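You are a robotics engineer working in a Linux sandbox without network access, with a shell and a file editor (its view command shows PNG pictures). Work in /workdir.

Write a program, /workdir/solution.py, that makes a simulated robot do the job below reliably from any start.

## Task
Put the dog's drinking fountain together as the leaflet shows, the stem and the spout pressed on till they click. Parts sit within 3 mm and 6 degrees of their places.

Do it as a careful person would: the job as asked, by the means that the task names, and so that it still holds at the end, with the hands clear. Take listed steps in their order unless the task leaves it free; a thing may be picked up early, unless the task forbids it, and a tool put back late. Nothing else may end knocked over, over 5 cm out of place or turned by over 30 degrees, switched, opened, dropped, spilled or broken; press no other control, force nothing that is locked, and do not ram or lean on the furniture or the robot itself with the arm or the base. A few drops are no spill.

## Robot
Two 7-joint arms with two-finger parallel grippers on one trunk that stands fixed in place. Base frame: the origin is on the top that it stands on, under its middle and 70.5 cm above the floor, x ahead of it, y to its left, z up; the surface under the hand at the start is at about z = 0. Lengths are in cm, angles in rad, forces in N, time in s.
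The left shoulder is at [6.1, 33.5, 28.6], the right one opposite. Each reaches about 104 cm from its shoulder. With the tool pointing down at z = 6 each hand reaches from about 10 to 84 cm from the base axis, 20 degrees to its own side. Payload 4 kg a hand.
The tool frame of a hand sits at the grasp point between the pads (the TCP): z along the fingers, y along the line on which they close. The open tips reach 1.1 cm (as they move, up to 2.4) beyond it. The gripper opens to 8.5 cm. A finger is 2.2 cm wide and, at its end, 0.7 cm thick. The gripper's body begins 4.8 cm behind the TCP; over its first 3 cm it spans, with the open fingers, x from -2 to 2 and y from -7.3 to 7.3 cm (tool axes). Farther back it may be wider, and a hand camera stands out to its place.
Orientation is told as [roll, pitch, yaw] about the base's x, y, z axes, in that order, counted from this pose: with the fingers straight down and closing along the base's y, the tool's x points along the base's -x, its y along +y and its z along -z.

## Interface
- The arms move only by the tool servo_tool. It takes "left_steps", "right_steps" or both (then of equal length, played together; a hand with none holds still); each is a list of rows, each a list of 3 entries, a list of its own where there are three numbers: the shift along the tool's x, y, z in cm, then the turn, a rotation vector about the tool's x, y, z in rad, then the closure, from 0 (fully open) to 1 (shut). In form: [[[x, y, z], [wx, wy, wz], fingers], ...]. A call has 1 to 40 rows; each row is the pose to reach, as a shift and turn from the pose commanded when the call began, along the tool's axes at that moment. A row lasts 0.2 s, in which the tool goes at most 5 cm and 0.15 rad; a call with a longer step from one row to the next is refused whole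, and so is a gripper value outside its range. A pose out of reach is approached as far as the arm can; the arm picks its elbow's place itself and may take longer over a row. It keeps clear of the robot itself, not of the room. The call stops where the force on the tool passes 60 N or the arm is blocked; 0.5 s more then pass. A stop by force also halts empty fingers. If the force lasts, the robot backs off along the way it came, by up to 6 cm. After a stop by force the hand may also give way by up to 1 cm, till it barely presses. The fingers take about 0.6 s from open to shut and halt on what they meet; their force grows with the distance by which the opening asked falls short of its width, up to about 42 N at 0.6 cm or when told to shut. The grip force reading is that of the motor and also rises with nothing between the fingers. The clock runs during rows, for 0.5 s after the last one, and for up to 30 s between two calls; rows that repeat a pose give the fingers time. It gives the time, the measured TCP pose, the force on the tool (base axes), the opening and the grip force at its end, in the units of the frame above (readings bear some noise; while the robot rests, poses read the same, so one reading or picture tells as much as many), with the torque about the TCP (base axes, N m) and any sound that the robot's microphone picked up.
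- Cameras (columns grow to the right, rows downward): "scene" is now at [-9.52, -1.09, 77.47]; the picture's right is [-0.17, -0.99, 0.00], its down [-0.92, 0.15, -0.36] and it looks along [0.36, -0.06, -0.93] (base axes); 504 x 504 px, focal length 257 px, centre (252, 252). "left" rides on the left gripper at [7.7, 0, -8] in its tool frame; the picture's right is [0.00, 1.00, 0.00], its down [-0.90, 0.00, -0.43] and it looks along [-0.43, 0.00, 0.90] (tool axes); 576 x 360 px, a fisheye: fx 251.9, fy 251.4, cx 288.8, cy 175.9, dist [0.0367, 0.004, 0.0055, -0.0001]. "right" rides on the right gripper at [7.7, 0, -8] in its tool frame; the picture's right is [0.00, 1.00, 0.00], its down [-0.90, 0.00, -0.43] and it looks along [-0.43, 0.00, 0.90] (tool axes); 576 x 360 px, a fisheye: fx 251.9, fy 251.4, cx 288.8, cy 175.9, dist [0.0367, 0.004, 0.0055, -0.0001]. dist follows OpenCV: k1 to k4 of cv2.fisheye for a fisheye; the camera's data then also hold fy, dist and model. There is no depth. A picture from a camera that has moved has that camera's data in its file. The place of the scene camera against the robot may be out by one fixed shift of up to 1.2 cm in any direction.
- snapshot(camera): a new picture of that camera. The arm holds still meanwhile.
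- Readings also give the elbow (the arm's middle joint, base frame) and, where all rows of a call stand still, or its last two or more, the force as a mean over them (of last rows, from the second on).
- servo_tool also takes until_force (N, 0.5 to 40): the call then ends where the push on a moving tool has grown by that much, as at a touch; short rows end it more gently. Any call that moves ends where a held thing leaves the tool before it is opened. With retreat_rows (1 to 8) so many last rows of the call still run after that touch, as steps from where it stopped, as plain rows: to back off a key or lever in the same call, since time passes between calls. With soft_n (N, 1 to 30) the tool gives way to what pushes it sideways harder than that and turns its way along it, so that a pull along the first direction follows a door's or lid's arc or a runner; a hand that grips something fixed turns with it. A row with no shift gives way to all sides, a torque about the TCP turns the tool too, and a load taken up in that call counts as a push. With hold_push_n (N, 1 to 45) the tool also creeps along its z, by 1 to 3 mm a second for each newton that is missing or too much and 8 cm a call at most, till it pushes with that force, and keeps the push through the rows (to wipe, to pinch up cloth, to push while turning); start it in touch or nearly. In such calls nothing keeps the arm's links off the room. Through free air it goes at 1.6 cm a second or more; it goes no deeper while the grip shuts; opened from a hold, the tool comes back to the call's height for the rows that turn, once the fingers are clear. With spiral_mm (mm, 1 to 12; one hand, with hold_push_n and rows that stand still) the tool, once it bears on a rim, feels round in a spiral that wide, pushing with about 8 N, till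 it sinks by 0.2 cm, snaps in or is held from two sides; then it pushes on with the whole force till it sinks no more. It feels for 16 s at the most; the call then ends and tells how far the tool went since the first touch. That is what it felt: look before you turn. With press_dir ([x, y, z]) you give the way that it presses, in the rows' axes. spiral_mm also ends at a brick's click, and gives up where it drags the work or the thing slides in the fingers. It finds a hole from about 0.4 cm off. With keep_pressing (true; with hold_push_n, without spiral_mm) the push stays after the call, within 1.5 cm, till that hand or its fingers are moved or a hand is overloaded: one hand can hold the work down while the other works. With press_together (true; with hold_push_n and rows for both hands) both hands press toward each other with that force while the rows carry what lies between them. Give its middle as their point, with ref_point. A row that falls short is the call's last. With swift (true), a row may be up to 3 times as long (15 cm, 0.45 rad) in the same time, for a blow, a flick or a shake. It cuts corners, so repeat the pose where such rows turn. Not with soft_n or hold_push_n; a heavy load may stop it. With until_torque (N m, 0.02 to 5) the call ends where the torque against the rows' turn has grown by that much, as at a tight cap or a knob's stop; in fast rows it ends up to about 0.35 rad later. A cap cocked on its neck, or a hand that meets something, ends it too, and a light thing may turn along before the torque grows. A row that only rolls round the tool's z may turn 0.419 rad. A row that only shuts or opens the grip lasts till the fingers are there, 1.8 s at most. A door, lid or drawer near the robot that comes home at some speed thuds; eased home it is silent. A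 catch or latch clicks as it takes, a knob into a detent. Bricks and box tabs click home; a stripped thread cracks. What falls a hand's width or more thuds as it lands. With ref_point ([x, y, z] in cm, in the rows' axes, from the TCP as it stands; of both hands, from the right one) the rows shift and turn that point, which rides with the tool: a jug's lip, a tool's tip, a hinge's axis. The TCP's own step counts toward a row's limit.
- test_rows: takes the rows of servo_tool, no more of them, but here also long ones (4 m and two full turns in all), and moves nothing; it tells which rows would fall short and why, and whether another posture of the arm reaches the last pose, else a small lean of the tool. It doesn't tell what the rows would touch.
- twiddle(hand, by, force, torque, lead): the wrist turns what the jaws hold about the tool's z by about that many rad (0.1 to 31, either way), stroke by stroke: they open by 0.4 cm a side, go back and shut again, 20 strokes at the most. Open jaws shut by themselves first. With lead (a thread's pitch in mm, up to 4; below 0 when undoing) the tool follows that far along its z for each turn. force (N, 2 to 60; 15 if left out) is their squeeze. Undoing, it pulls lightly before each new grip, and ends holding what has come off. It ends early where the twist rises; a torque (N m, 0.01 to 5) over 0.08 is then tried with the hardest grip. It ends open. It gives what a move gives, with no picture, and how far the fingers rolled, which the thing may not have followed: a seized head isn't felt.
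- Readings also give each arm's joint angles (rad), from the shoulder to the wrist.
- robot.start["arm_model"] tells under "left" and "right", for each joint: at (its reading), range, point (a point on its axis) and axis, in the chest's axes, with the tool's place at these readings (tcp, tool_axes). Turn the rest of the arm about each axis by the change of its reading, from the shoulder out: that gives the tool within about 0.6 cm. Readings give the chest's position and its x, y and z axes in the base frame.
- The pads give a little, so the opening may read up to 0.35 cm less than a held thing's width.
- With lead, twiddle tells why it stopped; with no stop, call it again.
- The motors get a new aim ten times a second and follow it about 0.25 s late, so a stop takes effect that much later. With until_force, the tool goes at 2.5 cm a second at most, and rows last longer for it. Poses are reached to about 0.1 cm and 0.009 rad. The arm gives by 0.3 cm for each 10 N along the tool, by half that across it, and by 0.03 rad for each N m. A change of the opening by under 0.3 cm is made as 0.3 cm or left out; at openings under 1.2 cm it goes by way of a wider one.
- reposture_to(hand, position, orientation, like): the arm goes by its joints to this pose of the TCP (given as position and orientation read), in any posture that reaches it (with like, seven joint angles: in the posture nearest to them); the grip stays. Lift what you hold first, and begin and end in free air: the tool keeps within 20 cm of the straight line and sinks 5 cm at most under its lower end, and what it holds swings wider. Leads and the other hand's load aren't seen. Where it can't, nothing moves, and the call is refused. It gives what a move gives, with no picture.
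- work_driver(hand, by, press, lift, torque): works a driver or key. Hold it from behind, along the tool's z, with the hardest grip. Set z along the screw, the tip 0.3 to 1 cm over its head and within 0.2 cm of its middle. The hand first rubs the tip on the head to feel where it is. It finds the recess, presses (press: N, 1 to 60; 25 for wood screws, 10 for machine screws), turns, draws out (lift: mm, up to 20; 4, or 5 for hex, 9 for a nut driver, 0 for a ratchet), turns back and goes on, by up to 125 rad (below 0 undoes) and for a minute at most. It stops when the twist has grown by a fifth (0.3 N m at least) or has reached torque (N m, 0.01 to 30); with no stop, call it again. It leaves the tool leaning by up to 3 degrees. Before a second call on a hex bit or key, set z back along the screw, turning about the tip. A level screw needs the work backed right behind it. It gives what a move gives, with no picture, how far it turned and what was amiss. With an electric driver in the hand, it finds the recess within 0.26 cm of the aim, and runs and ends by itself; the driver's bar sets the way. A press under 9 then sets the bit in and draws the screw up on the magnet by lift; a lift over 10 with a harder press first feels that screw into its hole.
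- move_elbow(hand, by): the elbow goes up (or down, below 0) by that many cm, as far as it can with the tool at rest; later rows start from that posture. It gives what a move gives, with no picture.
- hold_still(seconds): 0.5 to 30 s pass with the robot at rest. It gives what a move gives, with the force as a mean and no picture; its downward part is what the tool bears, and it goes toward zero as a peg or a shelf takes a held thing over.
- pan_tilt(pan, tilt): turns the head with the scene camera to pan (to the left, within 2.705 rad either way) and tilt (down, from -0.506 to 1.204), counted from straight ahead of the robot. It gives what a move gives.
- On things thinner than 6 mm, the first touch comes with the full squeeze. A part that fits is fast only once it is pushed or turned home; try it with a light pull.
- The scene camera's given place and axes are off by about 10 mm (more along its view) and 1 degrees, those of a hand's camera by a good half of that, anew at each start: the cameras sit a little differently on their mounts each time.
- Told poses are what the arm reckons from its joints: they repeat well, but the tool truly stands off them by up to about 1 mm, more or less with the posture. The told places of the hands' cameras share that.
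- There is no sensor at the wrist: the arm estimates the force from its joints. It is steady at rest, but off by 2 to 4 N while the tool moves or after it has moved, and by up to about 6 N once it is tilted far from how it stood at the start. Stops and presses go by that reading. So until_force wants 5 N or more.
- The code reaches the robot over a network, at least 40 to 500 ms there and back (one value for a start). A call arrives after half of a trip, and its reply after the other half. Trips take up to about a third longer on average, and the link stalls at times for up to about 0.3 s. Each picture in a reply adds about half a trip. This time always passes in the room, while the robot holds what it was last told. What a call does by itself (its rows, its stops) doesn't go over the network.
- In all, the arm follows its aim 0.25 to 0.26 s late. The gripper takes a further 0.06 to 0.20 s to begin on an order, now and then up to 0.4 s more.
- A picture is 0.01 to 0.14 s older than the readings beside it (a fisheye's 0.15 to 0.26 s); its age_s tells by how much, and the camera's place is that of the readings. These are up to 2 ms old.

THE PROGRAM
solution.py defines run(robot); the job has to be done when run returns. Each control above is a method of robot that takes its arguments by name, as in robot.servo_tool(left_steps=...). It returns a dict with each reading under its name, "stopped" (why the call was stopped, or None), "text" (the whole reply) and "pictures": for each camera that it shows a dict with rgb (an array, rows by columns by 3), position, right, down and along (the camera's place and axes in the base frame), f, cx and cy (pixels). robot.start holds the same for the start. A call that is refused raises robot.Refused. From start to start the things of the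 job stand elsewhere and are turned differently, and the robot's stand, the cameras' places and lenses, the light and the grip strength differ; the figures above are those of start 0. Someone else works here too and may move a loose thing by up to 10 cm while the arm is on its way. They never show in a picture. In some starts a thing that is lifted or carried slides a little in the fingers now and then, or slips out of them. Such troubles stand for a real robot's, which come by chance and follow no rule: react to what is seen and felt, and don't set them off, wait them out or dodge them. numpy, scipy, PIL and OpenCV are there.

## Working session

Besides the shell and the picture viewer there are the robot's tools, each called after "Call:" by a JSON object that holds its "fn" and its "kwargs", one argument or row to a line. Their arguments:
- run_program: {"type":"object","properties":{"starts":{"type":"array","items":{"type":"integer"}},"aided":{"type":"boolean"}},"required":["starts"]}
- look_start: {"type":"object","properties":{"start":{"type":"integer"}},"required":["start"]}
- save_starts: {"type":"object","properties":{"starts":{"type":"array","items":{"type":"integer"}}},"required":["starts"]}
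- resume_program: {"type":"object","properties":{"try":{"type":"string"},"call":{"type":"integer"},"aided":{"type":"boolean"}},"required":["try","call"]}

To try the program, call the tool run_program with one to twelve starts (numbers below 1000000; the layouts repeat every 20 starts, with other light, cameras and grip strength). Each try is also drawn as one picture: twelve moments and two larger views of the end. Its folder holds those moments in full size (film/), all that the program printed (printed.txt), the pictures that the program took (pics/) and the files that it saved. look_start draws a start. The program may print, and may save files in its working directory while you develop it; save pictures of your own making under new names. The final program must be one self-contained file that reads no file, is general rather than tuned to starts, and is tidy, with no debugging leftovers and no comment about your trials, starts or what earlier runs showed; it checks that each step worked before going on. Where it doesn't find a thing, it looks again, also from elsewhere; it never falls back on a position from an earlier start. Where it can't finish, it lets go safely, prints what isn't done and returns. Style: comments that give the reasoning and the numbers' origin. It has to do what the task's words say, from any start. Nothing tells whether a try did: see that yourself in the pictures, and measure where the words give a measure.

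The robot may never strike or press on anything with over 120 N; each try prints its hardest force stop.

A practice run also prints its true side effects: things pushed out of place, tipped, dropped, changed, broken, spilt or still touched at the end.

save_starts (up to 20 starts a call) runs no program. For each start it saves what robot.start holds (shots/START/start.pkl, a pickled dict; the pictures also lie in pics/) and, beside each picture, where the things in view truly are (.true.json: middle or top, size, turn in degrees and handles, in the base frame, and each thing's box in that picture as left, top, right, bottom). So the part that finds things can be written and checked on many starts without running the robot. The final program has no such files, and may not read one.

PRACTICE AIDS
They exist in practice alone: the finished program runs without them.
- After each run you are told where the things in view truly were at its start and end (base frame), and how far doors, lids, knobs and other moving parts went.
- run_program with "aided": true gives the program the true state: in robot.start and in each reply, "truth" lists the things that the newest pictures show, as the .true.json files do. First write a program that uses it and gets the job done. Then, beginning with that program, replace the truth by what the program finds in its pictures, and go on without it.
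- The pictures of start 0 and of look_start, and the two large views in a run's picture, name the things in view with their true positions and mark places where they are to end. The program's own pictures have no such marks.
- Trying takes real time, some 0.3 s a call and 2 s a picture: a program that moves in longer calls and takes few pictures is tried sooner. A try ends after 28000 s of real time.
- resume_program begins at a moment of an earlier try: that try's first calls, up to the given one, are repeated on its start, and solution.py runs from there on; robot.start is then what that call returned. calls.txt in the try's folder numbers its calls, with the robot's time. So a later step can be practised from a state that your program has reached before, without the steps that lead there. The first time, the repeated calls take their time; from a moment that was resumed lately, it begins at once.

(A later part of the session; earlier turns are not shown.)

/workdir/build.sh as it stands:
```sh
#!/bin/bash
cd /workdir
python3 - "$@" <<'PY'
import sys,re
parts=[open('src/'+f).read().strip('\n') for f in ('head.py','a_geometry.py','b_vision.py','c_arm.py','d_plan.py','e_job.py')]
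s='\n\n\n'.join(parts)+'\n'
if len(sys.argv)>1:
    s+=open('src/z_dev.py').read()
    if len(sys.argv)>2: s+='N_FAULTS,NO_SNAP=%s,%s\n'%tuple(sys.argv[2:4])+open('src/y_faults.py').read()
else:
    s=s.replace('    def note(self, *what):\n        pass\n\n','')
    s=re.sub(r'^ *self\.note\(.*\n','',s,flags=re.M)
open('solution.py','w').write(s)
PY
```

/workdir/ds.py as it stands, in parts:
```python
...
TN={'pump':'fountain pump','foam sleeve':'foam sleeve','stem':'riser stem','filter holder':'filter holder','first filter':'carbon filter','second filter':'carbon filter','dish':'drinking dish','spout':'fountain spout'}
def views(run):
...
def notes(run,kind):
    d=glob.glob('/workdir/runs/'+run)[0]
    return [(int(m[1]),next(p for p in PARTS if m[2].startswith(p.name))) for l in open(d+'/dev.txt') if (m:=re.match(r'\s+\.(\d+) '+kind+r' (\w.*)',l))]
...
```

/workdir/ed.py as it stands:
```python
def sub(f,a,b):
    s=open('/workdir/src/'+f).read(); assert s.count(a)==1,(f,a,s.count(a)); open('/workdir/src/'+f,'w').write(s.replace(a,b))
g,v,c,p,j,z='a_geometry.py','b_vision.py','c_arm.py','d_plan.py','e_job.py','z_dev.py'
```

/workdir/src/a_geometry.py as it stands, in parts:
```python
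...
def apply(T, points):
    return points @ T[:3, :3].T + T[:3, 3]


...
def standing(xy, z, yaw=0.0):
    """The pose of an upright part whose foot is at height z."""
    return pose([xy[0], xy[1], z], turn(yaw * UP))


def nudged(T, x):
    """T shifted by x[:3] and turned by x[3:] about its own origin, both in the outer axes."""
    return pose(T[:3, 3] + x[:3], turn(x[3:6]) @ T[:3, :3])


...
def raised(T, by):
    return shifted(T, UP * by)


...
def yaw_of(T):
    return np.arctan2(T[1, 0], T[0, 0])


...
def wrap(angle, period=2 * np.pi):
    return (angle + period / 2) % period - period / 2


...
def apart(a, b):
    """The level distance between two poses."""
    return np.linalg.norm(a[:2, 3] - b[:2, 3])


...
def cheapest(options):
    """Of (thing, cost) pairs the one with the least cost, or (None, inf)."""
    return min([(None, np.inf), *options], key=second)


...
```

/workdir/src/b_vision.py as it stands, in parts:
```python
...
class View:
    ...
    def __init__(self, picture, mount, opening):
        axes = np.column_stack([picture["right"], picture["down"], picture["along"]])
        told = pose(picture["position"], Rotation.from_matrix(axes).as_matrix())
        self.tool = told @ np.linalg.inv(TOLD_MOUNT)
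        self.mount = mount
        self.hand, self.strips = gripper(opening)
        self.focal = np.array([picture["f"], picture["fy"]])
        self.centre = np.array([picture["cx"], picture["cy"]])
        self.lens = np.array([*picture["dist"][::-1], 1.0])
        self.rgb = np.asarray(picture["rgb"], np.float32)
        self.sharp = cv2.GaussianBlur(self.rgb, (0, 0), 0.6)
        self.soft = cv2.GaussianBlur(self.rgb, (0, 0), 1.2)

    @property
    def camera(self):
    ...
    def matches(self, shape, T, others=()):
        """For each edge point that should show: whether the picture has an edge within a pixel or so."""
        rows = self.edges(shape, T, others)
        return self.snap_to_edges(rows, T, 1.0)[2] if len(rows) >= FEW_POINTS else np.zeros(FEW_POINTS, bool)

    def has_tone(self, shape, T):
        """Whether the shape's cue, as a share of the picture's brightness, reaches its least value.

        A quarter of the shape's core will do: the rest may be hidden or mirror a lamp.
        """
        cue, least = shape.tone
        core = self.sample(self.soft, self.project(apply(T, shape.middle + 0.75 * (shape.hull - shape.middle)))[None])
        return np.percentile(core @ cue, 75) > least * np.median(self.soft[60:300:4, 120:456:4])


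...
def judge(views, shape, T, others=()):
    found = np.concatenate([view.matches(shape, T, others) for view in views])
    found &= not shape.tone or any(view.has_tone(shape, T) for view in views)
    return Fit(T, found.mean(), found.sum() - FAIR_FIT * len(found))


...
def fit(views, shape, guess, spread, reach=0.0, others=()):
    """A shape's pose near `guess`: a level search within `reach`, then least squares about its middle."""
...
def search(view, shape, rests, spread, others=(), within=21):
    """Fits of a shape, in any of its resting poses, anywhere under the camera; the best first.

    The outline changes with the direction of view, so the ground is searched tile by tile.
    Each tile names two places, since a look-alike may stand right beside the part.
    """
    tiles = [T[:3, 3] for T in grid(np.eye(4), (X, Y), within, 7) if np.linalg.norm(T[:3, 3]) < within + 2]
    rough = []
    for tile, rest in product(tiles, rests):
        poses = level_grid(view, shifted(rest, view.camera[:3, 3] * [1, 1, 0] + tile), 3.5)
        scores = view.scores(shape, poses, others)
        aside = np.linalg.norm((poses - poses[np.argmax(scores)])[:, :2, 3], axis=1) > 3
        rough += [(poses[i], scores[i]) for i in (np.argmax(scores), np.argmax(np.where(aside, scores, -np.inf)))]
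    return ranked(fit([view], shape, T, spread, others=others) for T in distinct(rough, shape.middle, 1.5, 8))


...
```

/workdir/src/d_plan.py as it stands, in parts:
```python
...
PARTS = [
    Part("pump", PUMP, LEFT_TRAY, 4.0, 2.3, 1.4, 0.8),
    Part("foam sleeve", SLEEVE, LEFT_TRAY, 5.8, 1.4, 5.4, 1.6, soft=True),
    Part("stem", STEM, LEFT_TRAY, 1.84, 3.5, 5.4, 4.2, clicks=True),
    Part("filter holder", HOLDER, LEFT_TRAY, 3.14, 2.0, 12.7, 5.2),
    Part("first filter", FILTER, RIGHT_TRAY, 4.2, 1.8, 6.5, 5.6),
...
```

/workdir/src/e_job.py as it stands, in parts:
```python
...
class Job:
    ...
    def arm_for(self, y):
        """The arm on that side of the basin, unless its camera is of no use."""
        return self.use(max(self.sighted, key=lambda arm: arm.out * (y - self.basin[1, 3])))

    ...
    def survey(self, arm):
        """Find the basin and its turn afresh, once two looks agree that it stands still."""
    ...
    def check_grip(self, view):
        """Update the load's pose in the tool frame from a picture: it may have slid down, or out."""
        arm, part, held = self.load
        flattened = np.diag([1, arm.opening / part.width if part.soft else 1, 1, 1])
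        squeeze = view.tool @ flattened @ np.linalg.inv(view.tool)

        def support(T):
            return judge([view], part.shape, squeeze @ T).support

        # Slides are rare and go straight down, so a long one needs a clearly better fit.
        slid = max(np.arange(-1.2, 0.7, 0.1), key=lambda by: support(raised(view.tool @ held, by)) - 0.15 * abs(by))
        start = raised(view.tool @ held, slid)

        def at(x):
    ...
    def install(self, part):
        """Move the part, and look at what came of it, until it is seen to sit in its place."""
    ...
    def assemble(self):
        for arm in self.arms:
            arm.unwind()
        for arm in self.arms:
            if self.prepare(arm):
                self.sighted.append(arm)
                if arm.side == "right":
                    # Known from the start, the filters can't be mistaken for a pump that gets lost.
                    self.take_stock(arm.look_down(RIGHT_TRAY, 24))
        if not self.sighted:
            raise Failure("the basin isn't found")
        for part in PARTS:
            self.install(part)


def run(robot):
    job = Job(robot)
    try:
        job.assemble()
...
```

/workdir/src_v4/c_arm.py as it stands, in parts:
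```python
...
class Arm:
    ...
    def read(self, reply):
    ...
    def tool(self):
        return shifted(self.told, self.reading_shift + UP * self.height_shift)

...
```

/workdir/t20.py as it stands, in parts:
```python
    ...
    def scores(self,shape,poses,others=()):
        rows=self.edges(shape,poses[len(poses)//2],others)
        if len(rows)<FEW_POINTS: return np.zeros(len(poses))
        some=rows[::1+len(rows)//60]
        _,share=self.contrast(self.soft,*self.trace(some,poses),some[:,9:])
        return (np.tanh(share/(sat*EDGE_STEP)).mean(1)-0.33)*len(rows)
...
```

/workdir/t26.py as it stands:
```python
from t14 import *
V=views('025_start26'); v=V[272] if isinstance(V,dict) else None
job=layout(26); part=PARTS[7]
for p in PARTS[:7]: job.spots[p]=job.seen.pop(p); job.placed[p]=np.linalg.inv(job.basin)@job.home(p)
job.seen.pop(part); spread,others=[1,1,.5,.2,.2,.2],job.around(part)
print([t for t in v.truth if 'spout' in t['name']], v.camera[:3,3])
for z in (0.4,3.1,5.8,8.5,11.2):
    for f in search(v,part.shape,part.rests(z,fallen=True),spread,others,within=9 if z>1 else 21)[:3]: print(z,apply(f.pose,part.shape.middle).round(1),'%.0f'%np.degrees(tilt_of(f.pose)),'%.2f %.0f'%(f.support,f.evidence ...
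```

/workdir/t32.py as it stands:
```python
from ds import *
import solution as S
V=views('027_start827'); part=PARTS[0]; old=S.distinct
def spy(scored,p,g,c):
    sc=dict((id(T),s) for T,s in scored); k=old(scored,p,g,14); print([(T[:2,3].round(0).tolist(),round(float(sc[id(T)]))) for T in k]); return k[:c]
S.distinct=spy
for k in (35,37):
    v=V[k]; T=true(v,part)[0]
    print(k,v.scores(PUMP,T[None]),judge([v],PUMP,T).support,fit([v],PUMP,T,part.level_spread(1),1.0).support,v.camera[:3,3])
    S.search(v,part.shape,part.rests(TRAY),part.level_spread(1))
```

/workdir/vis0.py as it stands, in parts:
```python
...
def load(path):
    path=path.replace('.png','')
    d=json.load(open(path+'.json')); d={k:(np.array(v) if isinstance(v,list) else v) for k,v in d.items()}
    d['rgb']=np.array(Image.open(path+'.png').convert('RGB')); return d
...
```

```bash
cd /workdir && python3 - <<'EOF'
from ed import *
sub(v,'''        cue, least = shape.tone
''','''        if not shape.tone:
            return True
        cue, least = shape.tone
''')
sub(v,"return np.percentile(core @ cue, 75) > least * np.median(self.soft[60:300:4, 120:456:4])","return np.percentile(core @ cue, 75) > least * self.brightness")
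sub(v,"""        self.soft = cv2.GaussianBlur(self.rgb, (0, 0), 1.2)
""","""        self.soft = cv2.GaussianBlur(self.rgb, (0, 0), 1.2)
        self.brightness = np.median(self.soft[60:300:4, 120:456:4])   # of the middle, clear of the dark corners
""")
sub(v,"found &= not shape.tone or any(view.has_tone(shape, T) for view in views)","found &= any(view.has_tone(shape, T) for view in views)")
sub(v,"""        rough += [(poses[i], scores[i]) for i in (np.argmax(scores), np.argmax(np.where(aside, scores, -np.inf)))]
""","""        rough += [(poses[i], scores[i]) for i in (np.argmax(scores), np.argmax(np.where(aside, scores, -np.inf)))
                  if view.has_tone(shape, poses[i])]
""")
EOF
./build.sh dev; python3 t32.py; python3 t20.py; python3 t26.py
```

```text
35 [29.14] 0.961038961038961 0.922077922077922 [26.4  24.22 32.83]
[([26.0, 31.0], 47), ([35.0, 27.0], 38), ([29.0, 0.0], 27), ([44.0, 11.0], 26), ([24.0, 25.0], 24), ([46.0, 26.0], 22), ([40.0, 35.0], 17), ([26.0, 28.0], 17), ([33.0, -0.0], 15), ([43.0, 14.0], 15), ([21.0, 30.0], 14), ([25.0, -1.0], 14), ([44.0, 41.0], 14), ([44.0, 29.0], 12)]
37 [32.84] 0.974025974025974 0.8701298701298701 [26.32 24.26 32.74]
[([26.0, 31.0], 46), ([35.0, 27.0], 36), ([29.0, 0.0], 27), ([44.0, 11.0], 25), ([24.0, 25.0], 24), ([49.0, 28.0], 21), ([46.0, 27.0], 21), ([33.0, -0.0], 16), ([27.0, 28.0], 16), ([43.0, 14.0], 15), ([36.0, 36.0], 15), ([22.0, 11.0], 14), ([25.0, -1.0], 13), ([41.0, 39.0], 12)]
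0 1.2 3 pump 24/24/24 sleeve 40/40/40 stem 36/36/36 spout 36/36/36 filter 74/74/74 dish 40/40/40
1.0 1.2 3 pump 24/24/24 sleeve 40/40/40 stem 36/36/36 spout 36/36/36 filter 74/74/74 dish 40/40/40
1.5 1.2 3 pump 23/24/24 sleeve 40/40/40 stem 36/36/36 spout 36/36/36 filter 59/73/74 dish 40/40/40
[{'name': 'fountain spout', 'centre': [32.7, -15.1, 10.4], 'size': [4.4, 4.4, 3.1], 'yaw': -97.0, 'tilt': 63, 'foot_top_z': [7.7, 13.2]}] [ 27.68  -16.018  32.544]
0.4 [ 38.  -16.    2.6] 90 0.00 -12
3.1 [ 35.3 -12.7   5.1] 25 0.00 -12
3.1 [ 31.1 -16.3   5.1] 25 0.00 -12
5.8 [ 35.1 -13.8   7.4] 171 0.39 -8
5.8 [ 35.7 -16.3   7.9] 78 0.27 -12
5.8 [ 33.4 -15.6   7.9] 57 0.00 -12
8.5 [ 32.6 -15.4  11. ] 58 0.85 34
8.5 [ 30.9 -14.8  10.6] 87 0.31 -12
8.5 [ 31.  -16.4  11.1] 53 0.30 -19
11.2 [ 33.2 -13.5  13.4] 30 0.31 -16
11.2 [ 32.2 -15.3  13.1] 58 0.32 -18
11.2 [ 31.2 -13.7  13.2] 19 0.27 -18
```

```bash
cd /workdir && python3 - <<'EOF'
from ed import *
sub(j,'''        """Update the load's pose in the tool frame from a picture: it may have slid down, or out."""''',
'''        """Update the load's pose in the tool frame from a picture: it may have slid down, twisted or gone."""''')
sub(j,'''            return judge([view], part.shape, squeeze @ T).support

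        # Slides are rare and go straight down, so a long one needs a clearly better fit.
        slid = max(np.arange(-1.2, 0.7, 0.1), key=lambda by: support(raised(view.tool @ held, by)) - 0.15 * abs(by))
        start = raised(view.tool @ held, slid)
''','''            return view.matches(part.shape, squeeze @ T).mean()

        # The flat pads let a round part go down and spin about its axis. A long slide is rare,
        # so it needs a clearly better fit; after 1.6 cm most parts would be off the pads.
        slides = product(np.arange(-1.6, 0.7, 0.1), np.arange(-0.3, 0.31, 0.025) if part.swivels else [0])
        poses = [(nudged(view.tool @ held, [0, 0, rise, 0, 0, spin]), 0.15 * abs(rise)) for rise, spin in slides]
        start, _ = cheapest((T, cost - support(T)) for T, cost in poses)
''')
EOF
./build.sh dev; cat > t33.py <<'EOF'
"""check_grip from perturbed starts"""
from ds import *
from multiprocessing import Pool
import types
def one(run):
    V=views(run); out=[]; rng=np.random.default_rng(len(run)+int(run.split('start')[1]))
    for c,part in notes(run,'grip'):
        v=V[c]; L=[t for t in v.truth if t['name']==TN[part.name]]
        if not L: continue
        t=min(L,key=lambda t:np.linalg.norm(t['centre']-v.tool[:3,3]))
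        if np.linalg.norm(t['centre']-v.tool[:3,3])>7 or t['tilt']>2: continue
        m=re.search(r'\.%d grip %s \S+ \[(.*?)\]'%(c,part.name),open('runs/'+run+'/dev.txt').read())
        T=standing(apply(v.tool,np.array(m[1].split(),float)),t['centre'][2]-part.shape.middle[2],np.radians(t['yaw']))
        for dz in (0,rng.uniform(0.3,1.3)):
            job=Job.__new__(Job); job.note=lambda *a:None
            job.load=(types.SimpleNamespace(opening=v.opening),part,np.linalg.inv(v.tool)@nudged(T,[0,0,dz,0,0,rng.uniform(-.2,.2)*(dz>0)]))
            try: Job.check_grip(job,v)
            except Trouble as e: out.append((part.name,dz>0,run,c,9,9,9)); continue
            R=v.tool@job.load[2]; out.append((part.name,dz>0,run,c,apart(R,T),R[2,3]-T[2,3],np.degrees(wrap(yaw_of(R)-yaw_of(T)))*part.swivels))
    return out
if __name__=='__main__':
    cv2.setNumThreads(1); np.set_printoptions(precision=2)
    with Pool(2) as P: R=sum(P.map(one,[d[5:] for d in sorted(glob.glob('runs/02[67]_*'))]),[])
    for n in dict.fromkeys(r[0] for r in R):
        for b in (False,True):
            E=[r for r in R if r[0]==n and r[1]==b]; A=np.abs([r[4:] for r in E])
            print(n,b,len(E),'p90',np.percentile(A,90,axis=0),'bad',[(r[2][9:],r[3],*np.round(r[4:],1).tolist()) for r in E if r[4]>.15 or abs(r[5])>.3 or abs(r[6])>2][:4])
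EOF
time python3 t33.py
```

```text
pump False 33 p90 [0.04 0.16 0.  ] bad []
pump True 33 p90 [0.04 0.13 0.  ] bad [('84', 38, 0.0, 0.9, -0.0)]
foam sleeve False 32 p90 [0.01 0.05 0.  ] bad []
foam sleeve True 32 p90 [0.02 0.07 0.  ] bad []
stem False 38 p90 [0.04 0.19 0.  ] bad []
stem True 38 p90 [0.04 0.18 0.  ] bad []
filter holder False 48 p90 [0.04 0.07 0.45] bad []
filter holder True 48 p90 [0.04 0.08 0.48] bad [('827', 217, 0.0, 1.1, 9.5)]
first filter False 32 p90 [0.04 0.11 0.  ] bad []
first filter True 32 p90 [0.03 0.11 0.  ] bad []
second filter False 32 p90 [0.04 0.16 0.  ] bad []
second filter True 32 p90 [0.03 0.18 0.  ] bad []
dish False 32 p90 [0.02 0.09 0.  ] bad []
dish True 32 p90 [0.02 0.09 0.  ] bad []
spout False 32 p90 [0.02 0.08 0.  ] bad []
spout True 32 p90 [0.02 0.08 0.  ] bad []
real	2m7.075s
user	3m13.354s
sys	0m5.945s
```

```bash
cd /workdir && for r in 948 1311; do echo == $r; grep -B3 -A22 "has left the fingers" runs/027_start$r/dev.txt | grep -v "repost\|spot \(foam\|stem\|spout\|filter h\)\|confirm" | cut -c1-140|head -18; done; echo == 706; grep "basin\|down\|pressed\|#" runs/027_start706/dev.txt | cut -c1-130 | head -24
```

```text
== 948
   #37 t=83.9 ['stopped in row 4 (left hand): the held thing left the tool; the commanded pose is now the measured one']
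  .40 grip pump 0.07 [ 0.29 -0.04  3.75] err [ 10.94 -33.97  10.41] tilt 1/0
the pump has left the fingers
  .42 spot pump 0.84 [24.71 23.51  0.4 ] err [ 0.11  0.01 -0.  ] tilt 0/0
  .46 close pump 0.92 [24.92 23.52  0.29] err [ 0.18  0.   -0.11] tilt 3/0
  .48 explore pump 0.91 [24.8  23.52  0.37] err [ 0.13  0.   -0.03] tilt 2/0
  .48 plan pump left yaw 2.09 lean -0.15 cost 0.95 [24.85 23.32  4.23]
  .56 grip pump 0.92 [0.25 0.   3.88] err [ 0.08 -0.    0.04] tilt 1/0
  .56 basin  1.00 [ 30.61 -10.4    0.05] err [0.01 0.1 ] yaw 0.3
  .58 grip pump 0.99 [ 0.25 -0.    3.88] err [ 0.09 -0.01 -0.03] tilt 1/0
  .60 down pump short -0.02 F [0.4 0.8 0.2] at [ 30.54 -10.49   0.78] yaw 0.00 lean -0.15
  .66 basin  1.00 [ 30.65 -10.43  -0.01] err [0.05 0.07] yaw 0.3
  .66 close pump 0.77 [ 30.6  -10.5    0.62] err [ 0.07  0.   -0.18] tilt 1/0
  .72 close foam sleeve 0.96 [24.37 32.97  0.35] err [ 0.07 -0.01 -0.05] tilt 1/0
  .72 plan foam sleeve left yaw 0.26 lean 0.22 cost 0.88 [24.62 33.06  3.07]
== 1311
   #190 t=295.2 ['stopped in row 4 (right hand): the held thing left the tool; the commanded pose is now the measured one']
  .193 grip dish 0.29 [-0.15  0.05  3.27] err [ 6.89 37.03 14.13] tilt 1/0
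the dish has left the fingers
  .195 spot dish 0.89 [ 26.67 -45.2    0.4 ] err [-0.03  0.    0.  ] tilt 0/0
  .199 close dish 0.94 [ 26.66 -45.19   0.38] err [-0.05  0.01 -0.02] tilt 0/0
  .201 explore dish 0.94 [ 26.67 -45.2    0.29] err [-0.04 -0.01 -0.11] tilt 0/0
  .201 plan dish right yaw -1.05 lean 0.07 cost 0.72 [ 26.71 -45.29   3.58]
  .209 grip dish 0.92 [-0.15  0.01  3.18] err [-0.02 -0.1  -0.08] tilt 1/0
  .209 basin  1.00 [24.03 -8.16  0.01] err [-0.07 -0.06] yaw -0.1
  .209 mate stem 0.81 [24.05 -8.27  4.2 ] err [-0.05 -0.07 -0.1 ] tilt 0/0
  .209 mate filter holder 0.90 [24.14 -8.14  5.2 ] err [-0.06 -0.04  0.  ] tilt 0/0 yaw -0.0
  .211 grip dish 0.87 [-0.15  0.01  3.19] err [-0.03 -0.07 -0.04] tilt 1/0
  .213 down dish short -0.04 F [0.3 2.5 3.6] at [24.1  -8.26  8.16] yaw 0.00 lean 0.08
  .219 basin  1.00 [24.02 -8.15 -0.02] err [-0.08 -0.05] yaw -0.1
  .219 close dish 0.89 [24.05 -8.27  8.2 ] err [-0.05 -0.08  0.  ] tilt 0/0
  .226 close spout 0.97 [31.21 13.48  0.41] err [ 0.01  0.06 -0.04] tilt 1/0
  .226 plan spout left yaw -0.00 lean -0.00 cost 0.36 [31.22 13.44  3.49]
  .234 grip spout 0.86 [-0.04 -0.    3.15] err [ 0.03 -0.04 -0.02] tilt 1/0
== 706
  .13 basin  0.92 [ 27.72 -15.96   0.  ] err [-0.08 -0.16] yaw -0.5
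  .24 basin  0.94 [ 27.75 -15.87   0.  ] err [-0.05 -0.07] yaw -0.4
  .38 basin  1.00 [ 27.78 -15.88   0.03] err [-0.02 -0.08] yaw -0.4
  .44 down pump short 0.55 F [ 1.4  0.1 -0.9] at [ 27.8  -15.97   1.35] yaw -0.00 lean -0.07
   #46 t=114.4 ['the left tool went since the first touch: [-0.06, 0.2, -0.01]']
  .46 down pump short -0.06 F [-1.4  6.9  8.7] at [ 27.8  -15.7    0.74] yaw 0.02 lean -0.08
  .52 basin  1.00 [ 27.72 -15.7    0.03] err [ 0.02 -0.1 ] yaw 0.6
  .75 basin  1.00 [ 27.68 -15.69   0.04] err [-0.02 -0.09] yaw 0.6
   #79 t=166.2 ['stopped in row 6 (left hand): the held thing left the tool; the commanded pose is now the measured one']
  .80 down foam sleeve short -0.02 F [0.7 0.6 0.9] at [ 27.73 -15.7    3.18] yaw -0.01 lean -0.15
  .86 basin  1.00 [ 27.68 -15.66   0.01] err [-0.02 -0.06] yaw 0.6
  .100 basin  1.00 [ 27.7  -15.67   0.02] err [-0.   -0.07] yaw 0.6
  .104 down stem short 0.13 F [1.7 0.4 1.6] at [ 27.83 -15.75   4.33] yaw -0.00 lean 0.00
  .105 pressed stem 15
   #106 t=209.6 ['heard: snap']
  .106 pressed stem 25
  .113 basin  1.00 [ 27.71 -15.67   0.01] err [ 0.01 -0.07] yaw 0.6
  .127 basin  1.00 [ 27.7  -15.66   0.03] err [ 0.   -0.06] yaw 0.6
  .131 down filter holder short -0.03 F [0.1 0.3 1.8] at [ 27.76 -15.66   5.17] yaw 1.43 lean -0.01
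  .137 basin  1.00 [ 27.69 -15.66   0.02] err [-0.01 -0.06] yaw 0.6
  .152 basin  1.00 [ 27.61 -15.79   0.04] err [-0.09 -0.19] yaw 0.6
  .156 down first filter short -0.04 F [-0.1  0.1  0.1] at [ 27.04 -20.04   5.56] yaw -1.49 lean -0.01
  .162 basin  1.00 [ 27.63 -15.78   0.03] err [-0.07 -0.18] yaw 0.6
  .176 basin  1.00 [ 27.63 -15.77   0.02] err [-0.07 -0.17] yaw 0.6
```

```bash
cd /workdir && python3 - <<'EOF'
from ed import *
sub(j,'''        for part in PARTS:
            self.install(part)
''','''        for part in PARTS:
            if part.swivels:
                # The tabs miss the ledges from 5 degrees on, and the pressing may have turned the basin.
                with suppress(Trouble):
                    self.survey(self.arm_for(part.tray[1]))
            self.install(part)
''')
EOF
./build.sh dev
```

```text
(no output)
```

Call:
{"fn": "run_program", "kwargs": {
  "starts": [827,1553,1674,1795,1916,2037,2158,2279,2400],
  "aided": true
}}

```text
start 827: the program ran to its end; ended at 435 s after 250 calls; force stops 0; side effects: none; picture: runs/028_start827/film.png
truly, at the start (base frame, cm): fountain basin middle [29.9, -12.9, 3.5], turned -86.0 degrees; fountain pump middle [25.5, 21.4, 2.7], turned -92.0 degrees; foam sleeve middle [25.8, 30.9, 1.6], turned -92.0 degrees; filter holder middle [35.5, 27.1, 1.9], turned -92.0 degrees; drinking dish middle [27.7, -46.9, 1.7], turned -93.0 degrees; carbon filter middle [24.0, -32.1, 1.5], turned -93.0 degrees; carbon filter middle [33.0, -32.6, 1.5], turned -93.0 degrees; riser stem middle [25.2, 13.4, 4.7], turned -92.0 degrees; fountain spout middle [35.2, 12.6, 2.0], turned -92.0 degrees; fountain leaflet middle [54.0, 18.0, 13.3], turned -90.0 degrees; coffee dripper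 middle [50.7, -67.8, 15.9], turned 170.0 degrees; filter tray middle [28.0, -41.9, 0.6], turned -93.0 degrees; coffee pad middle [40.0, -62.5, 1.8], turned 0.0 degrees; coffee carafe middle [50.4, -67.7, 5.8], turned 170.0 degrees; coffee pad middle [40.0, -62.5, 0.6], turned 0.0 degrees; pump tray middle [30.6, 23.3, 1.2], turned -92.0 degrees
truly, at the end (base frame, cm): fountain basin middle [29.9, -12.9, 3.5], turned -86.0 degrees; foam sleeve middle [30.0, -12.9, 2.8], turned -108.0 degrees; filter holder middle [30.0, -12.9, 6.7], turned -86.0 degrees; drinking dish middle [30.0, -13.0, 9.5], turned -35.0 degrees; carbon filter middle [30.2, -17.2, 6.7], turned -150.0 degrees; fountain spout middle [30.0, -12.9, 12.9], turned -92.0 degrees; filter tray middle [28.0, -41.9, 0.6], turned -93.0 degrees; coffee dripper middle [50.7, -67.8, 15.9], turned 170.0 degrees; coffee mill crank middle [29.0, -78.7, 19.8], turned to 0.0 degrees (shut 0.0, open 360.0); coffee pad middle [40.0, -62.5, 1.8], turned 0.0 degrees; coffee pad middle [40.0, -62.5, 0.6], turned 0.0 degrees; coffee mill middle [29.0, -72.0, 8.3], turned -90.0 degrees; coffee mill drawer middle [26.8, -72.0, 3.2], slid to 0.0 (shut 0.0, open 7.5); coffee carafe middle [50.4, -67.7, 5.8], turned 170.0 degrees; pump tray middle [30.6, 23.3, 1.2], turned -92.0 degrees; cup of coffee beans middle [36.0, -83.0, 3.5], turned 0.0 degrees
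truly, parts that move: coffee mill drawer slides from 0 (shut) to 75 (open) mm: 0 at the start, 0 to 0 on the way, 0 at the end; coffee mill crank turns from 0 (shut) to 360 (open) degrees: 0 at the start, 0 to 0 on the way, 0 at the end
the dish has left the fingers
lowest elbow 46.49 cpu 65 t 434.9

start 1553: the program ran to its end; ended at 364 s after 243 calls; force stops 0; side effects: none; picture: runs/028_start1553/film.png
truly, at the start (base frame, cm): fountain basin middle [28.7, -6.1, 3.5], turned -98.0 degrees; fountain pump middle [22.7, 23.2, 2.7], turned -102.0 degrees; foam sleeve middle [24.6, 32.5, 1.6], turned -102.0 degrees; filter holder middle [33.5, 27.1, 1.9], turned -102.0 degrees; drinking dish middle [28.7, -45.5, 1.7], turned -79.0 degrees; carbon filter middle [21.6, -32.1, 1.5], turned -79.0 degrees; carbon filter middle [30.5, -30.4, 1.5], turned -79.0 degrees; riser stem middle [21.1, 15.4, 4.7], turned -102.0 degrees; fountain spout middle [30.8, 12.9, 2.0], turned -102.0 degrees; fountain leaflet middle [53.2, 18.7, 13.3], turned -90.0 degrees; filter tray middle [27.8, -40.6, 0.6], turned -79.0 degrees; coffee dripper middle [50.7, -67.8, 15.9], turned 170.0 degrees; coffee pad middle [40.0, -62.5, 1.8], turned 0.0 degrees
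truly, at the end (base frame, cm): fountain basin middle [28.7, -6.1, 3.5], turned -98.0 degrees; foam sleeve middle [28.7, -6.0, 2.8], turned -115.0 degrees; filter holder middle [28.6, -6.0, 6.7], turned -98.0 degrees; drinking dish middle [28.7, -6.1, 9.5], turned -94.0 degrees; carbon filter middle [28.0, -10.2, 6.7], turned -151.0 degrees; riser stem middle [28.7, -6.0, 8.5], turned -86.0 degrees; fountain spout middle [28.7, -6.0, 12.9], turned -102.0 degrees; coffee dripper middle [50.7, -67.8, 15.9], turned 170.0 degrees; coffee mill crank middle [29.0, -78.7, 19.8], turned to 0.0 degrees (shut 0.0, open 360.0); filter tray middle [27.8, -40.6, 0.6], turned -79.0 degrees; coffee pad middle [40.0, -62.5, 1.8], turned 0.0 degrees; coffee pad middle [40.0, -62.5, 0.6], turned 0.0 degrees; coffee mill middle [29.0, -72.0, 8.3], turned -90.0 degrees; coffee mill drawer middle [26.8, -72.0, 3.2], slid to 0.0 (shut 0.0, open 7.5); coffee carafe middle [50.4, -67.7, 5.8], turned 170.0 degrees; pump tray middle [28.0, 24.1, 1.2], turned -101.0 degrees
truly, parts that move: coffee mill drawer slides from 0 (shut) to 75 (open) mm: 0 at the start, 0 to 0 on the way, 0 at the end; coffee mill crank turns from 0 (shut) to 360 (open) degrees: 0 at the start, 0 to 0 on the way, 0 at the end
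the dish isn't where it was seen
lowest elbow 48.39 cpu 40 t 363.8

start 1674: the program ran to its end; ended at 375 s after 232 calls; force stops 0; side effects: none; picture: runs/028_start1674/film.png
truly, at the start (base frame, cm): fountain basin middle [23.3, -11.4, 3.5], turned -89.0 degrees; fountain pump middle [19.9, 23.6, 2.7], turned -93.0 degrees; foam sleeve middle [20.4, 33.0, 1.6], turned -93.0 degrees; filter holder middle [30.0, 29.0, 1.9], turned -93.0 degrees; drinking dish middle [24.9, -46.7, 1.7], turned -94.0 degrees; carbon filter middle [21.3, -31.9, 1.5], turned -94.0 degrees; carbon filter middle [30.3, -32.5, 1.5], turned -94.0 degrees; riser stem middle [19.4, 15.6, 4.7], turned -93.0 degrees; fountain spout middle [29.4, 14.5, 2.0], turned -93.0 degrees; fountain leaflet middle [49.0, 18.0, 13.3], turned -90.0 degrees; filter tray middle [25.2, -41.7, 0.6], turned -94.0 degrees; coffee dripper middle [45.7, -67.8, 15.9], turned 170.0 degrees; coffee pad middle [35.0, -62.5, 1.8], turned 0.0 degrees; coffee pad middle [35.0, -62.5, 0.6], turned 0.0 degrees; coffee carafe middle [45.4, -67.7, 5.8], turned 170.0 degrees; coffee mill crank middle [24.0, -78.7, 19.8], turned to 0.0 degrees (shut 0.0, open 360.0)
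truly, at the end (base frame, cm): fountain basin middle [23.3, -11.4, 3.5], turned -89.0 degrees; foam sleeve middle [23.4, -11.4, 2.8], turned -94.0 degrees; filter holder middle [23.4, -11.4, 6.7], turned -89.0 degrees; drinking dish middle [23.4, -11.5, 9.5], turned -34.0 degrees; carbon filter middle [23.4, -15.6, 6.7], turned -136.0 degrees; riser stem middle [23.4, -11.4, 8.5], turned -63.0 degrees; fountain spout middle [23.4, -11.4, 12.9], turned -93.0 degrees; coffee dripper middle [45.7, -67.8, 15.9], turned 170.0 degrees; coffee pad middle [35.0, -62.5, 1.8], turned 0.0 degrees; filter tray middle [25.2, -41.7, 0.6], turned -94.0 degrees; coffee mill crank middle [24.0, -78.7, 19.8], turned to 0.0 degrees (shut 0.0, open 360.0); coffee pad middle [35.0, -62.5, 0.6], turned 0.0 degrees; coffee carafe middle [45.4, -67.7, 5.8], turned 170.0 degrees; coffee mill middle [24.0, -72.0, 8.3], turned -90.0 degrees; coffee mill drawer middle [21.8, -72.0, 3.2], slid to 0.0 (shut 0.0, open 7.5); pump tray middle [25.0, 25.3, 1.2], turned -93.0 degrees
truly, parts that move: coffee mill crank turns from 0 (shut) to 360 (open) degrees: 0 at the start, 0 to 0 on the way, 0 at the end; coffee mill drawer slides from 0 (shut) to 75 (open) mm: 0 at the start, 0 to 0 on the way, 0 at the end
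lowest elbow 47.68 cpu 39 t 374.6

start 1795: the program ran to its end; ended at 392 s after 239 calls; force stops 0; side effects: none; picture: runs/028_start1795/film.png
truly, at the start (base frame, cm): fountain basin middle [28.2, -9.5, 3.5], turned -86.0 degrees; fountain pump middle [23.0, 22.1, 2.7], turned -94.0 degrees; foam sleeve middle [23.7, 31.6, 1.6], turned -94.0 degrees; filter holder middle [33.2, 27.4, 1.9], turned -94.0 degrees; drinking dish middle [30.5, -47.3, 1.7], turned -86.0 degrees; carbon filter middle [24.9, -33.2, 1.5], turned -86.0 degrees; carbon filter middle [33.9, -32.5, 1.5], turned -86.0 degrees; riser stem middle [22.5, 14.2, 4.7], turned -94.0 degrees; fountain spout middle [32.4, 13.0, 2.0], turned -94.0 degrees; fountain leaflet middle [52.9, 20.0, 13.3], turned -88.0 degrees; coffee dripper middle [50.7, -67.8, 15.9], turned 170.0 degrees; filter tray middle [30.1, -42.3, 0.6], turned -86.0 degrees; coffee pad middle [40.0, -62.5, 1.8], turned 0.0 degrees; coffee pad middle [40.0, -62.5, 0.6], turned 0.0 degrees; coffee carafe middle [50.4, -67.7, 5.8], turned 170.0 degrees; pump tray middle [28.2, 23.8, 1.2], turned -94.0 degrees
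truly, at the end (base frame, cm): fountain basin middle [28.2, -9.5, 3.5], turned -86.0 degrees; foam sleeve middle [28.2, -9.5, 2.8], turned -112.0 degrees; filter holder middle [28.2, -9.6, 6.7], turned -86.0 degrees; drinking dish middle [28.2, -9.6, 9.5], turned -30.0 degrees; carbon filter middle [28.6, -13.8, 6.7], turned -142.0 degrees; riser stem middle [28.2, -9.5, 8.5], turned -106.0 degrees; fountain spout middle [28.2, -9.5, 12.9], turned -94.0 degrees; filter tray middle [30.1, -42.3, 0.6], turned -86.0 degrees; coffee dripper middle [50.7, -67.8, 15.9], turned 170.0 degrees; coffee mill crank middle [29.0, -78.7, 19.8], turned to 0.0 degrees (shut 0.0, open 360.0); coffee pad middle [40.0, -62.5, 1.8], turned 0.0 degrees; coffee pad middle [40.0, -62.5, 0.6], turned 0.0 degrees; coffee mill middle [29.0, -72.0, 8.3], turned -90.0 degrees; coffee mill drawer middle [26.8, -72.0, 3.2], slid to 0.0 (shut 0.0, open 7.5); coffee carafe middle [50.4, -67.7, 5.8], turned 170.0 degrees; pump tray middle [28.2, 23.8, 1.2], turned -94.0 degrees
truly, parts that move: coffee mill drawer slides from 0 (shut) to 75 (open) mm: 0 at the start, 0 to 0 on the way, 0 at the end; coffee mill crank turns from 0 (shut) to 360 (open) degrees: 0 at the start, 0 to 0 on the way, 0 at the end
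the filter holder isn't where it was seen
lowest elbow 49.31 cpu 53 t 392.1

start 1916: the program ran to its end; ended at 432 s after 230 calls; force stops 0; side effects: none; picture: runs/028_start1916/film.png
truly, at the start (base frame, cm): fountain basin middle [28.0, -8.9, 3.5], turned -84.0 degrees; fountain pump middle [24.9, 20.8, 2.7], turned -86.0 degrees; foam sleeve middle [24.2, 30.3, 1.6], turned -86.0 degrees; filter holder middle [34.2, 27.5, 1.9], turned -86.0 degrees; drinking dish middle [29.6, -46.7, 1.7], turned -90.0 degrees; carbon filter middle [25.2, -32.1, 1.5], turned -90.0 degrees; carbon filter middle [34.2, -32.2, 1.5], turned -90.0 degrees; riser stem middle [25.4, 12.8, 4.7], turned -86.0 degrees; fountain spout middle [35.5, 13.0, 2.0], turned -86.0 degrees; fountain leaflet middle [54.0, 18.0, 13.3], turned -90.0 degrees; coffee dripper middle [50.7, -67.8, 15.9], turned 170.0 degrees; filter tray middle [29.6, -41.7, 0.6], turned -90.0 degrees; coffee carafe middle [50.4, -67.7, 5.8], turned 170.0 degrees; coffee pad middle [40.0, -62.5, 1.8], turned 0.0 degrees; coffee pad middle [40.0, -62.5, 0.6], turned 0.0 degrees; pump tray middle [29.7, 23.2, 1.2], turned -86.0 degrees
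truly, at the end (base frame, cm): fountain basin middle [28.0, -8.9, 3.5], turned -84.0 degrees; foam sleeve middle [28.1, -8.9, 2.8], turned -85.0 degrees; filter holder middle [28.0, -8.8, 6.7], turned -84.0 degrees; drinking dish middle [28.0, -8.9, 9.5], turned -45.0 degrees; carbon filter middle [28.5, -13.1, 6.7], turned -147.0 degrees; riser stem middle [28.1, -8.9, 8.5], turned -71.0 degrees; fountain spout middle [28.1, -8.9, 12.9], turned -83.0 degrees; filter tray middle [29.6, -41.7, 0.6], turned -90.0 degrees; coffee mill crank middle [29.0, -78.7, 19.8], turned to 0.0 degrees (shut 0.0, open 360.0); coffee dripper middle [50.7, -67.8, 15.9], turned 170.0 degrees; coffee pad middle [40.0, -62.5, 1.8], turned 0.0 degrees; coffee pad middle [40.0, -62.5, 0.6], turned 0.0 degrees; coffee mill middle [29.0, -72.0, 8.3], turned -90.0 degrees; coffee mill drawer middle [26.8, -72.0, 3.2], slid to 0.0 (shut 0.0, open 7.5); coffee carafe middle [50.4, -67.7, 5.8], turned 170.0 degrees; pump tray middle [29.7, 23.2, 1.2], turned -86.0 degrees
truly, parts that move: coffee mill drawer slides from 0 (shut) to 75 (open) mm: 0 at the start, 0 to 0 on the way, 0 at the end; coffee mill crank turns from 0 (shut) to 360 (open) degrees: 0 at the start, 0 to 0 on the way, 0 at the end
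lowest elbow 50.8 cpu 40 t 431.6

start 2037: the program ran to its end; ended at 1497 s after 498 calls; force stops 0; side effects: none; picture: runs/028_start2037/film.png
truly, at the start (base frame, cm): fountain basin middle [24.0, -3.5, 3.5], turned -101.0 degrees; fountain pump middle [20.3, 25.7, 2.7], turned -90.0 degrees; foam sleeve middle [20.3, 35.2, 1.6], turned -90.0 degrees; filter holder middle [30.1, 31.7, 1.9], turned -90.0 degrees; drinking dish middle [23.9, -43.8, 1.7], turned -89.0 degrees; carbon filter middle [19.2, -29.3, 1.5], turned -89.0 degrees; carbon filter middle [28.2, -29.2, 1.5], turned -89.0 degrees; riser stem middle [20.4, 17.7, 4.7], turned -90.0 degrees; fountain spout middle [30.4, 17.2, 2.0], turned -90.0 degrees; fountain leaflet middle [48.8, 23.1, 13.3], turned -90.0 degrees; pump tray middle [25.3, 27.7, 1.2], turned -90.0 degrees; coffee dripper middle [45.7, -62.8, 15.9], turned 170.0 degrees; filter tray middle [23.8, -38.8, 0.6], turned -89.0 degrees
truly, at the end (base frame, cm): fountain basin middle [24.0, -3.5, 3.5], turned -101.0 degrees; fountain pump middle [24.0, -3.5, 3.1], turned -3.0 degrees; foam sleeve middle [24.0, -3.5, 2.8], turned -91.0 degrees; filter holder middle [23.9, -3.5, 6.7], turned -101.0 degrees; drinking dish middle [23.9, -43.8, 1.7], turned -89.0 degrees; carbon filter middle [23.2, -7.7, 6.7], turned -167.0 degrees; carbon filter middle [17.5, 20.9, 2.5], turned -143.0 degrees; riser stem middle [24.0, -3.5, 8.5], turned -75.0 degrees; fountain spout middle [30.4, 17.2, 2.0], turned -90.0 degrees; coffee dripper middle [45.7, -62.8, 15.9], turned 170.0 degrees; coffee mill crank middle [24.0, -73.7, 19.8], turned to 0.0 degrees (shut 0.0, open 360.0); coffee pad middle [35.0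, -57.5, 1.8], turned 0.0 degrees; coffee pad middle [35.0, -57.5, 0.6], turned 0.0 degrees; coffee mill middle [24.0, -67.0, 8.3], turned -90.0 degrees; coffee carafe middle [45.4, -62.7, 5.8], turned 170.0 degrees; filter tray middle [23.8, -38.8, 0.6], turned -89.0 degrees
truly, parts that move: coffee mill crank turns from 0 (shut) to 360 (open) degrees: 0 at the start, 0 to 0 on the way, 0 at the end; coffee mill drawer slides from 0 (shut) to 75 (open) mm: 0 at the start, 0 to 0 on the way, 0 at the end
the second filter isn't where it was seen
the second filter isn't where it was seen
the second filter isn't where it was seen
the second filter isn't where it was seen
the second filter isn't where it was seen
the second filter isn't where it was seen
the second filter isn't where it was seen
the second filter isn't where it was seen
the fingers aren't round the second filter
the fingers can't get at the second filter
the second filter isn't in its place; not done: second filter, dish, spout
lowest elbow 41.6 cpu 807 t 1496.6

start 2158: the program ran to its end; ended at 361 s after 232 calls; force stops 0; side effects: none; picture: runs/028_start2158/film.png
truly, at the start (base frame, cm): fountain basin middle [28.7, -11.8, 3.5], turned -92.0 degrees; fountain pump middle [24.6, 21.3, 2.7], turned -81.0 degrees; foam sleeve middle [23.1, 30.7, 1.6], turned -81.0 degrees; filter holder middle [33.3, 28.9, 1.9], turned -81.0 degrees; drinking dish middle [30.1, -45.5, 1.7], turned -84.0 degrees; carbon filter middle [24.1, -31.6, 1.5], turned -84.0 degrees; carbon filter middle [33.0, -30.5, 1.5], turned -84.0 degrees; riser stem middle [25.9, 13.5, 4.7], turned -81.0 degrees; fountain spout middle [35.9, 14.6, 2.0], turned -81.0 degrees; fountain leaflet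 middle [53.9, 19.9, 13.3], turned -90.0 degrees; filter tray middle [29.6, -40.5, 0.6], turned -84.0 degrees; coffee dripper middle [50.7, -67.8, 15.9], turned 170.0 degrees; coffee pad middle [40.0, -62.5, 1.8], turned 0.0 degrees; coffee pad middle [40.0, -62.5, 0.6], turned 0.0 degrees; coffee carafe middle [50.4, -67.7, 5.8], turned 170.0 degrees; coffee mill middle [29.0, -72.0, 8.3], turned -90.0 degrees
truly, at the end (base frame, cm): fountain basin middle [28.7, -11.8, 3.5], turned -92.0 degrees; filter holder middle [28.7, -11.8, 6.7], turned -92.0 degrees; drinking dish middle [28.8, -12.0, 9.5], turned -38.0 degrees; carbon filter middle [28.5, -16.1, 6.7], turned -155.0 degrees; riser stem middle [28.8, -11.9, 8.5], turned -96.0 degrees; fountain spout middle [28.8, -11.9, 12.9], turned -83.0 degrees; filter tray middle [29.6, -40.5, 0.6], turned -84.0 degrees; coffee mill crank middle [29.0, -78.7, 19.8], turned to 0.0 degrees (shut 0.0, open 360.0); coffee dripper middle [50.7, -67.8, 15.9], turned 170.0 degrees; coffee pad middle [40.0, -62.5, 1.8], turned 0.0 degrees; coffee pad middle [40.0, -62.5, 0.6], turned 0.0 degrees; coffee mill middle [29.0, -72.0, 8.3], turned -90.0 degrees; coffee mill drawer middle [26.8, -72.0, 3.2], slid to 0.0 (shut 0.0, open 7.5); coffee carafe middle [50.4, -67.7, 5.8], turned 170.0 degrees; pump tray middle [29.2, 24.1, 1.2], turned -81.0 degrees; fountain leaflet middle [53.9, 19.9, 13.3], turned -90.0 degrees
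truly, parts that move: coffee mill drawer slides from 0 (shut) to 75 (open) mm: 0 at the start, 0 to 0 on the way, 0 at the end; coffee mill crank turns from 0 (shut) to 360 (open) degrees: 0 at the start, 0 to 0 on the way, 0 at the end
lowest elbow 48.49 cpu 41 t 361.1

start 2279: the program ran to its end; ended at 399 s after 234 calls; force stops 0; side effects: none; picture: runs/028_start2279/film.png
truly, at the start (base frame, cm): fountain basin middle [28.7, -10.8, 3.5], turned -102.0 degrees; fountain pump middle [25.5, 22.7, 2.7], turned -94.0 degrees; foam sleeve middle [26.2, 32.2, 1.6], turned -94.0 degrees; filter holder middle [35.7, 28.0, 1.9], turned -94.0 degrees; drinking dish middle [28.6, -46.8, 1.7], turned -86.0 degrees; carbon filter middle [23.2, -32.6, 1.5], turned -86.0 degrees; carbon filter middle [32.1, -32.1, 1.5], turned -86.0 degrees; riser stem middle [24.9, 14.7, 4.7], turned -94.0 degrees; fountain spout middle [34.8, 13.5, 2.0], turned -94.0 degrees; coffee dripper middle [50.7, -67.8, 15.9], turned 170.0 degrees; coffee carafe middle [50.4, -67.7, 5.8], turned 170.0 degrees; coffee pad middle [40.0, -62.5, 1.8], turned 0.0 degrees; coffee pad middle [40.0, -62.5, 0.6], turned 0.0 degrees; filter tray middle [28.3, -41.8, 0.6], turned -86.0 degrees; fountain leaflet middle [54.0, 18.0, 13.3], turned -90.0 degrees; coffee mill middle [29.0, -72.0, 8.3], turned -90.0 degrees
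truly, at the end (base frame, cm): fountain basin middle [28.7, -10.8, 3.5], turned -102.0 degrees; foam sleeve middle [28.7, -10.8, 2.8], turned -114.0 degrees; filter holder middle [28.8, -10.7, 6.7], turned -102.0 degrees; drinking dish middle [28.8, -10.8, 9.5], turned -41.0 degrees; carbon filter middle [28.0, -14.9, 6.7], turned -157.0 degrees; riser stem middle [28.8, -10.8, 8.5], turned -109.0 degrees; fountain spout middle [28.8, -10.8, 12.9], turned -94.0 degrees; coffee mill crank middle [29.0, -78.7, 19.8], turned to 0.0 degrees (shut 0.0, open 360.0); filter tray middle [28.3, -41.8, 0.6], turned -86.0 degrees; coffee dripper middle [50.7, -67.8, 15.9], turned 170.0 degrees; coffee pad middle [40.0, -62.5, 1.8], turned 0.0 degrees; coffee pad middle [40.0, -62.5, 0.6], turned 0.0 degrees; coffee mill middle [29.0, -72.0, 8.3], turned -90.0 degrees; coffee mill drawer middle [26.8, -72.0, 3.2], slid to 0.0 (shut 0.0, open 7.5); coffee carafe middle [50.4, -67.7, 5.8], turned 170.0 degrees; pump tray middle [30.6, 24.4, 1.2], turned -94.0 degrees
truly, parts that move: coffee mill crank turns from 0 (shut) to 360 (open) degrees: 0 at the start, 0 to 0 on the way, 0 at the end; coffee mill drawer slides from 0 (shut) to 75 (open) mm: 0 at the start, 0 to 0 on the way, 0 at the end
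lowest elbow 49.11 cpu 40 t 398.9

start 2400: the program ran to its end; ended at 388 s after 243 calls; force stops 0; side effects: none; picture: runs/028_start2400/film.png
truly, at the start (base frame, cm): fountain basin middle [28.1, -7.3, 3.5], turned -78.0 degrees; fountain pump middle [23.7, 22.6, 2.7], turned -80.0 degrees; foam sleeve middle [22.1, 32.0, 1.6], turned -80.0 degrees; filter holder middle [32.3, 30.2, 1.9], turned -80.0 degrees; drinking dish middle [29.1, -44.3, 1.7], turned -97.0 degrees; carbon filter middle [26.3, -29.4, 1.5], turned -97.0 degrees; carbon filter middle [35.3, -30.5, 1.5], turned -97.0 degrees; riser stem middle [25.1, 14.7, 4.7], turned -80.0 degrees; fountain spout middle [35.0, 16.0, 2.0], turned -80.0 degrees; fountain leaflet middle [54.0, 18.0, 13.3], turned -90.0 degrees; pump tray middle [28.3, 25.4, 1.2], turned -80.0 degrees; filter tray middle [29.7, -39.4, 0.6], turned -97.0 degrees; coffee dripper middle [50.7, -67.8, 15.9], turned 170.0 degrees
truly, at the end (base frame, cm): fountain basin middle [28.1, -7.3, 3.5], turned -78.0 degrees; foam sleeve middle [28.1, -7.3, 2.8], turned -95.0 degrees; filter holder middle [28.2, -7.3, 6.7], turned -77.0 degrees; drinking dish middle [28.2, -7.3, 9.5], turned 31.0 degrees; carbon filter middle [29.0, -11.4, 6.7], turned -154.0 degrees; riser stem middle [28.2, -7.3, 8.5], turned -64.0 degrees; fountain spout middle [28.2, -7.3, 12.9], turned -80.0 degrees; coffee mill crank middle [29.0, -78.7, 19.8], turned to 0.0 degrees (shut 0.0, open 360.0); coffee dripper middle [50.7, -67.8, 15.9], turned 170.0 degrees; filter tray middle [29.7, -39.4, 0.6], turned -97.0 degrees; coffee pad middle [40.0, -62.5, 1.8], turned 0.0 degrees; coffee pad middle [40.0, -62.5,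 0.6], turned 0.0 degrees; coffee mill middle [29.0, -72.0, 8.3], turned -90.0 degrees; coffee mill drawer middle [26.8, -72.0, 3.2], slid to 0.0 (shut 0.0, open 7.5); coffee carafe middle [50.4, -67.7, 5.8], turned 170.0 degrees; pump tray middle [28.3, 25.4, 1.2], turned -80.0 degrees
truly, parts that move: coffee mill drawer slides from 0 (shut) to 75 (open) mm: 0 at the start, 0 to 0 on the way, 0 at the end; coffee mill crank turns from 0 (shut) to 360 (open) degrees: 0 at the start, 0 to 0 on the way, 0 at the end
the dish isn't where it was seen
lowest elbow 48.61 cpu 41 t 387.7
```

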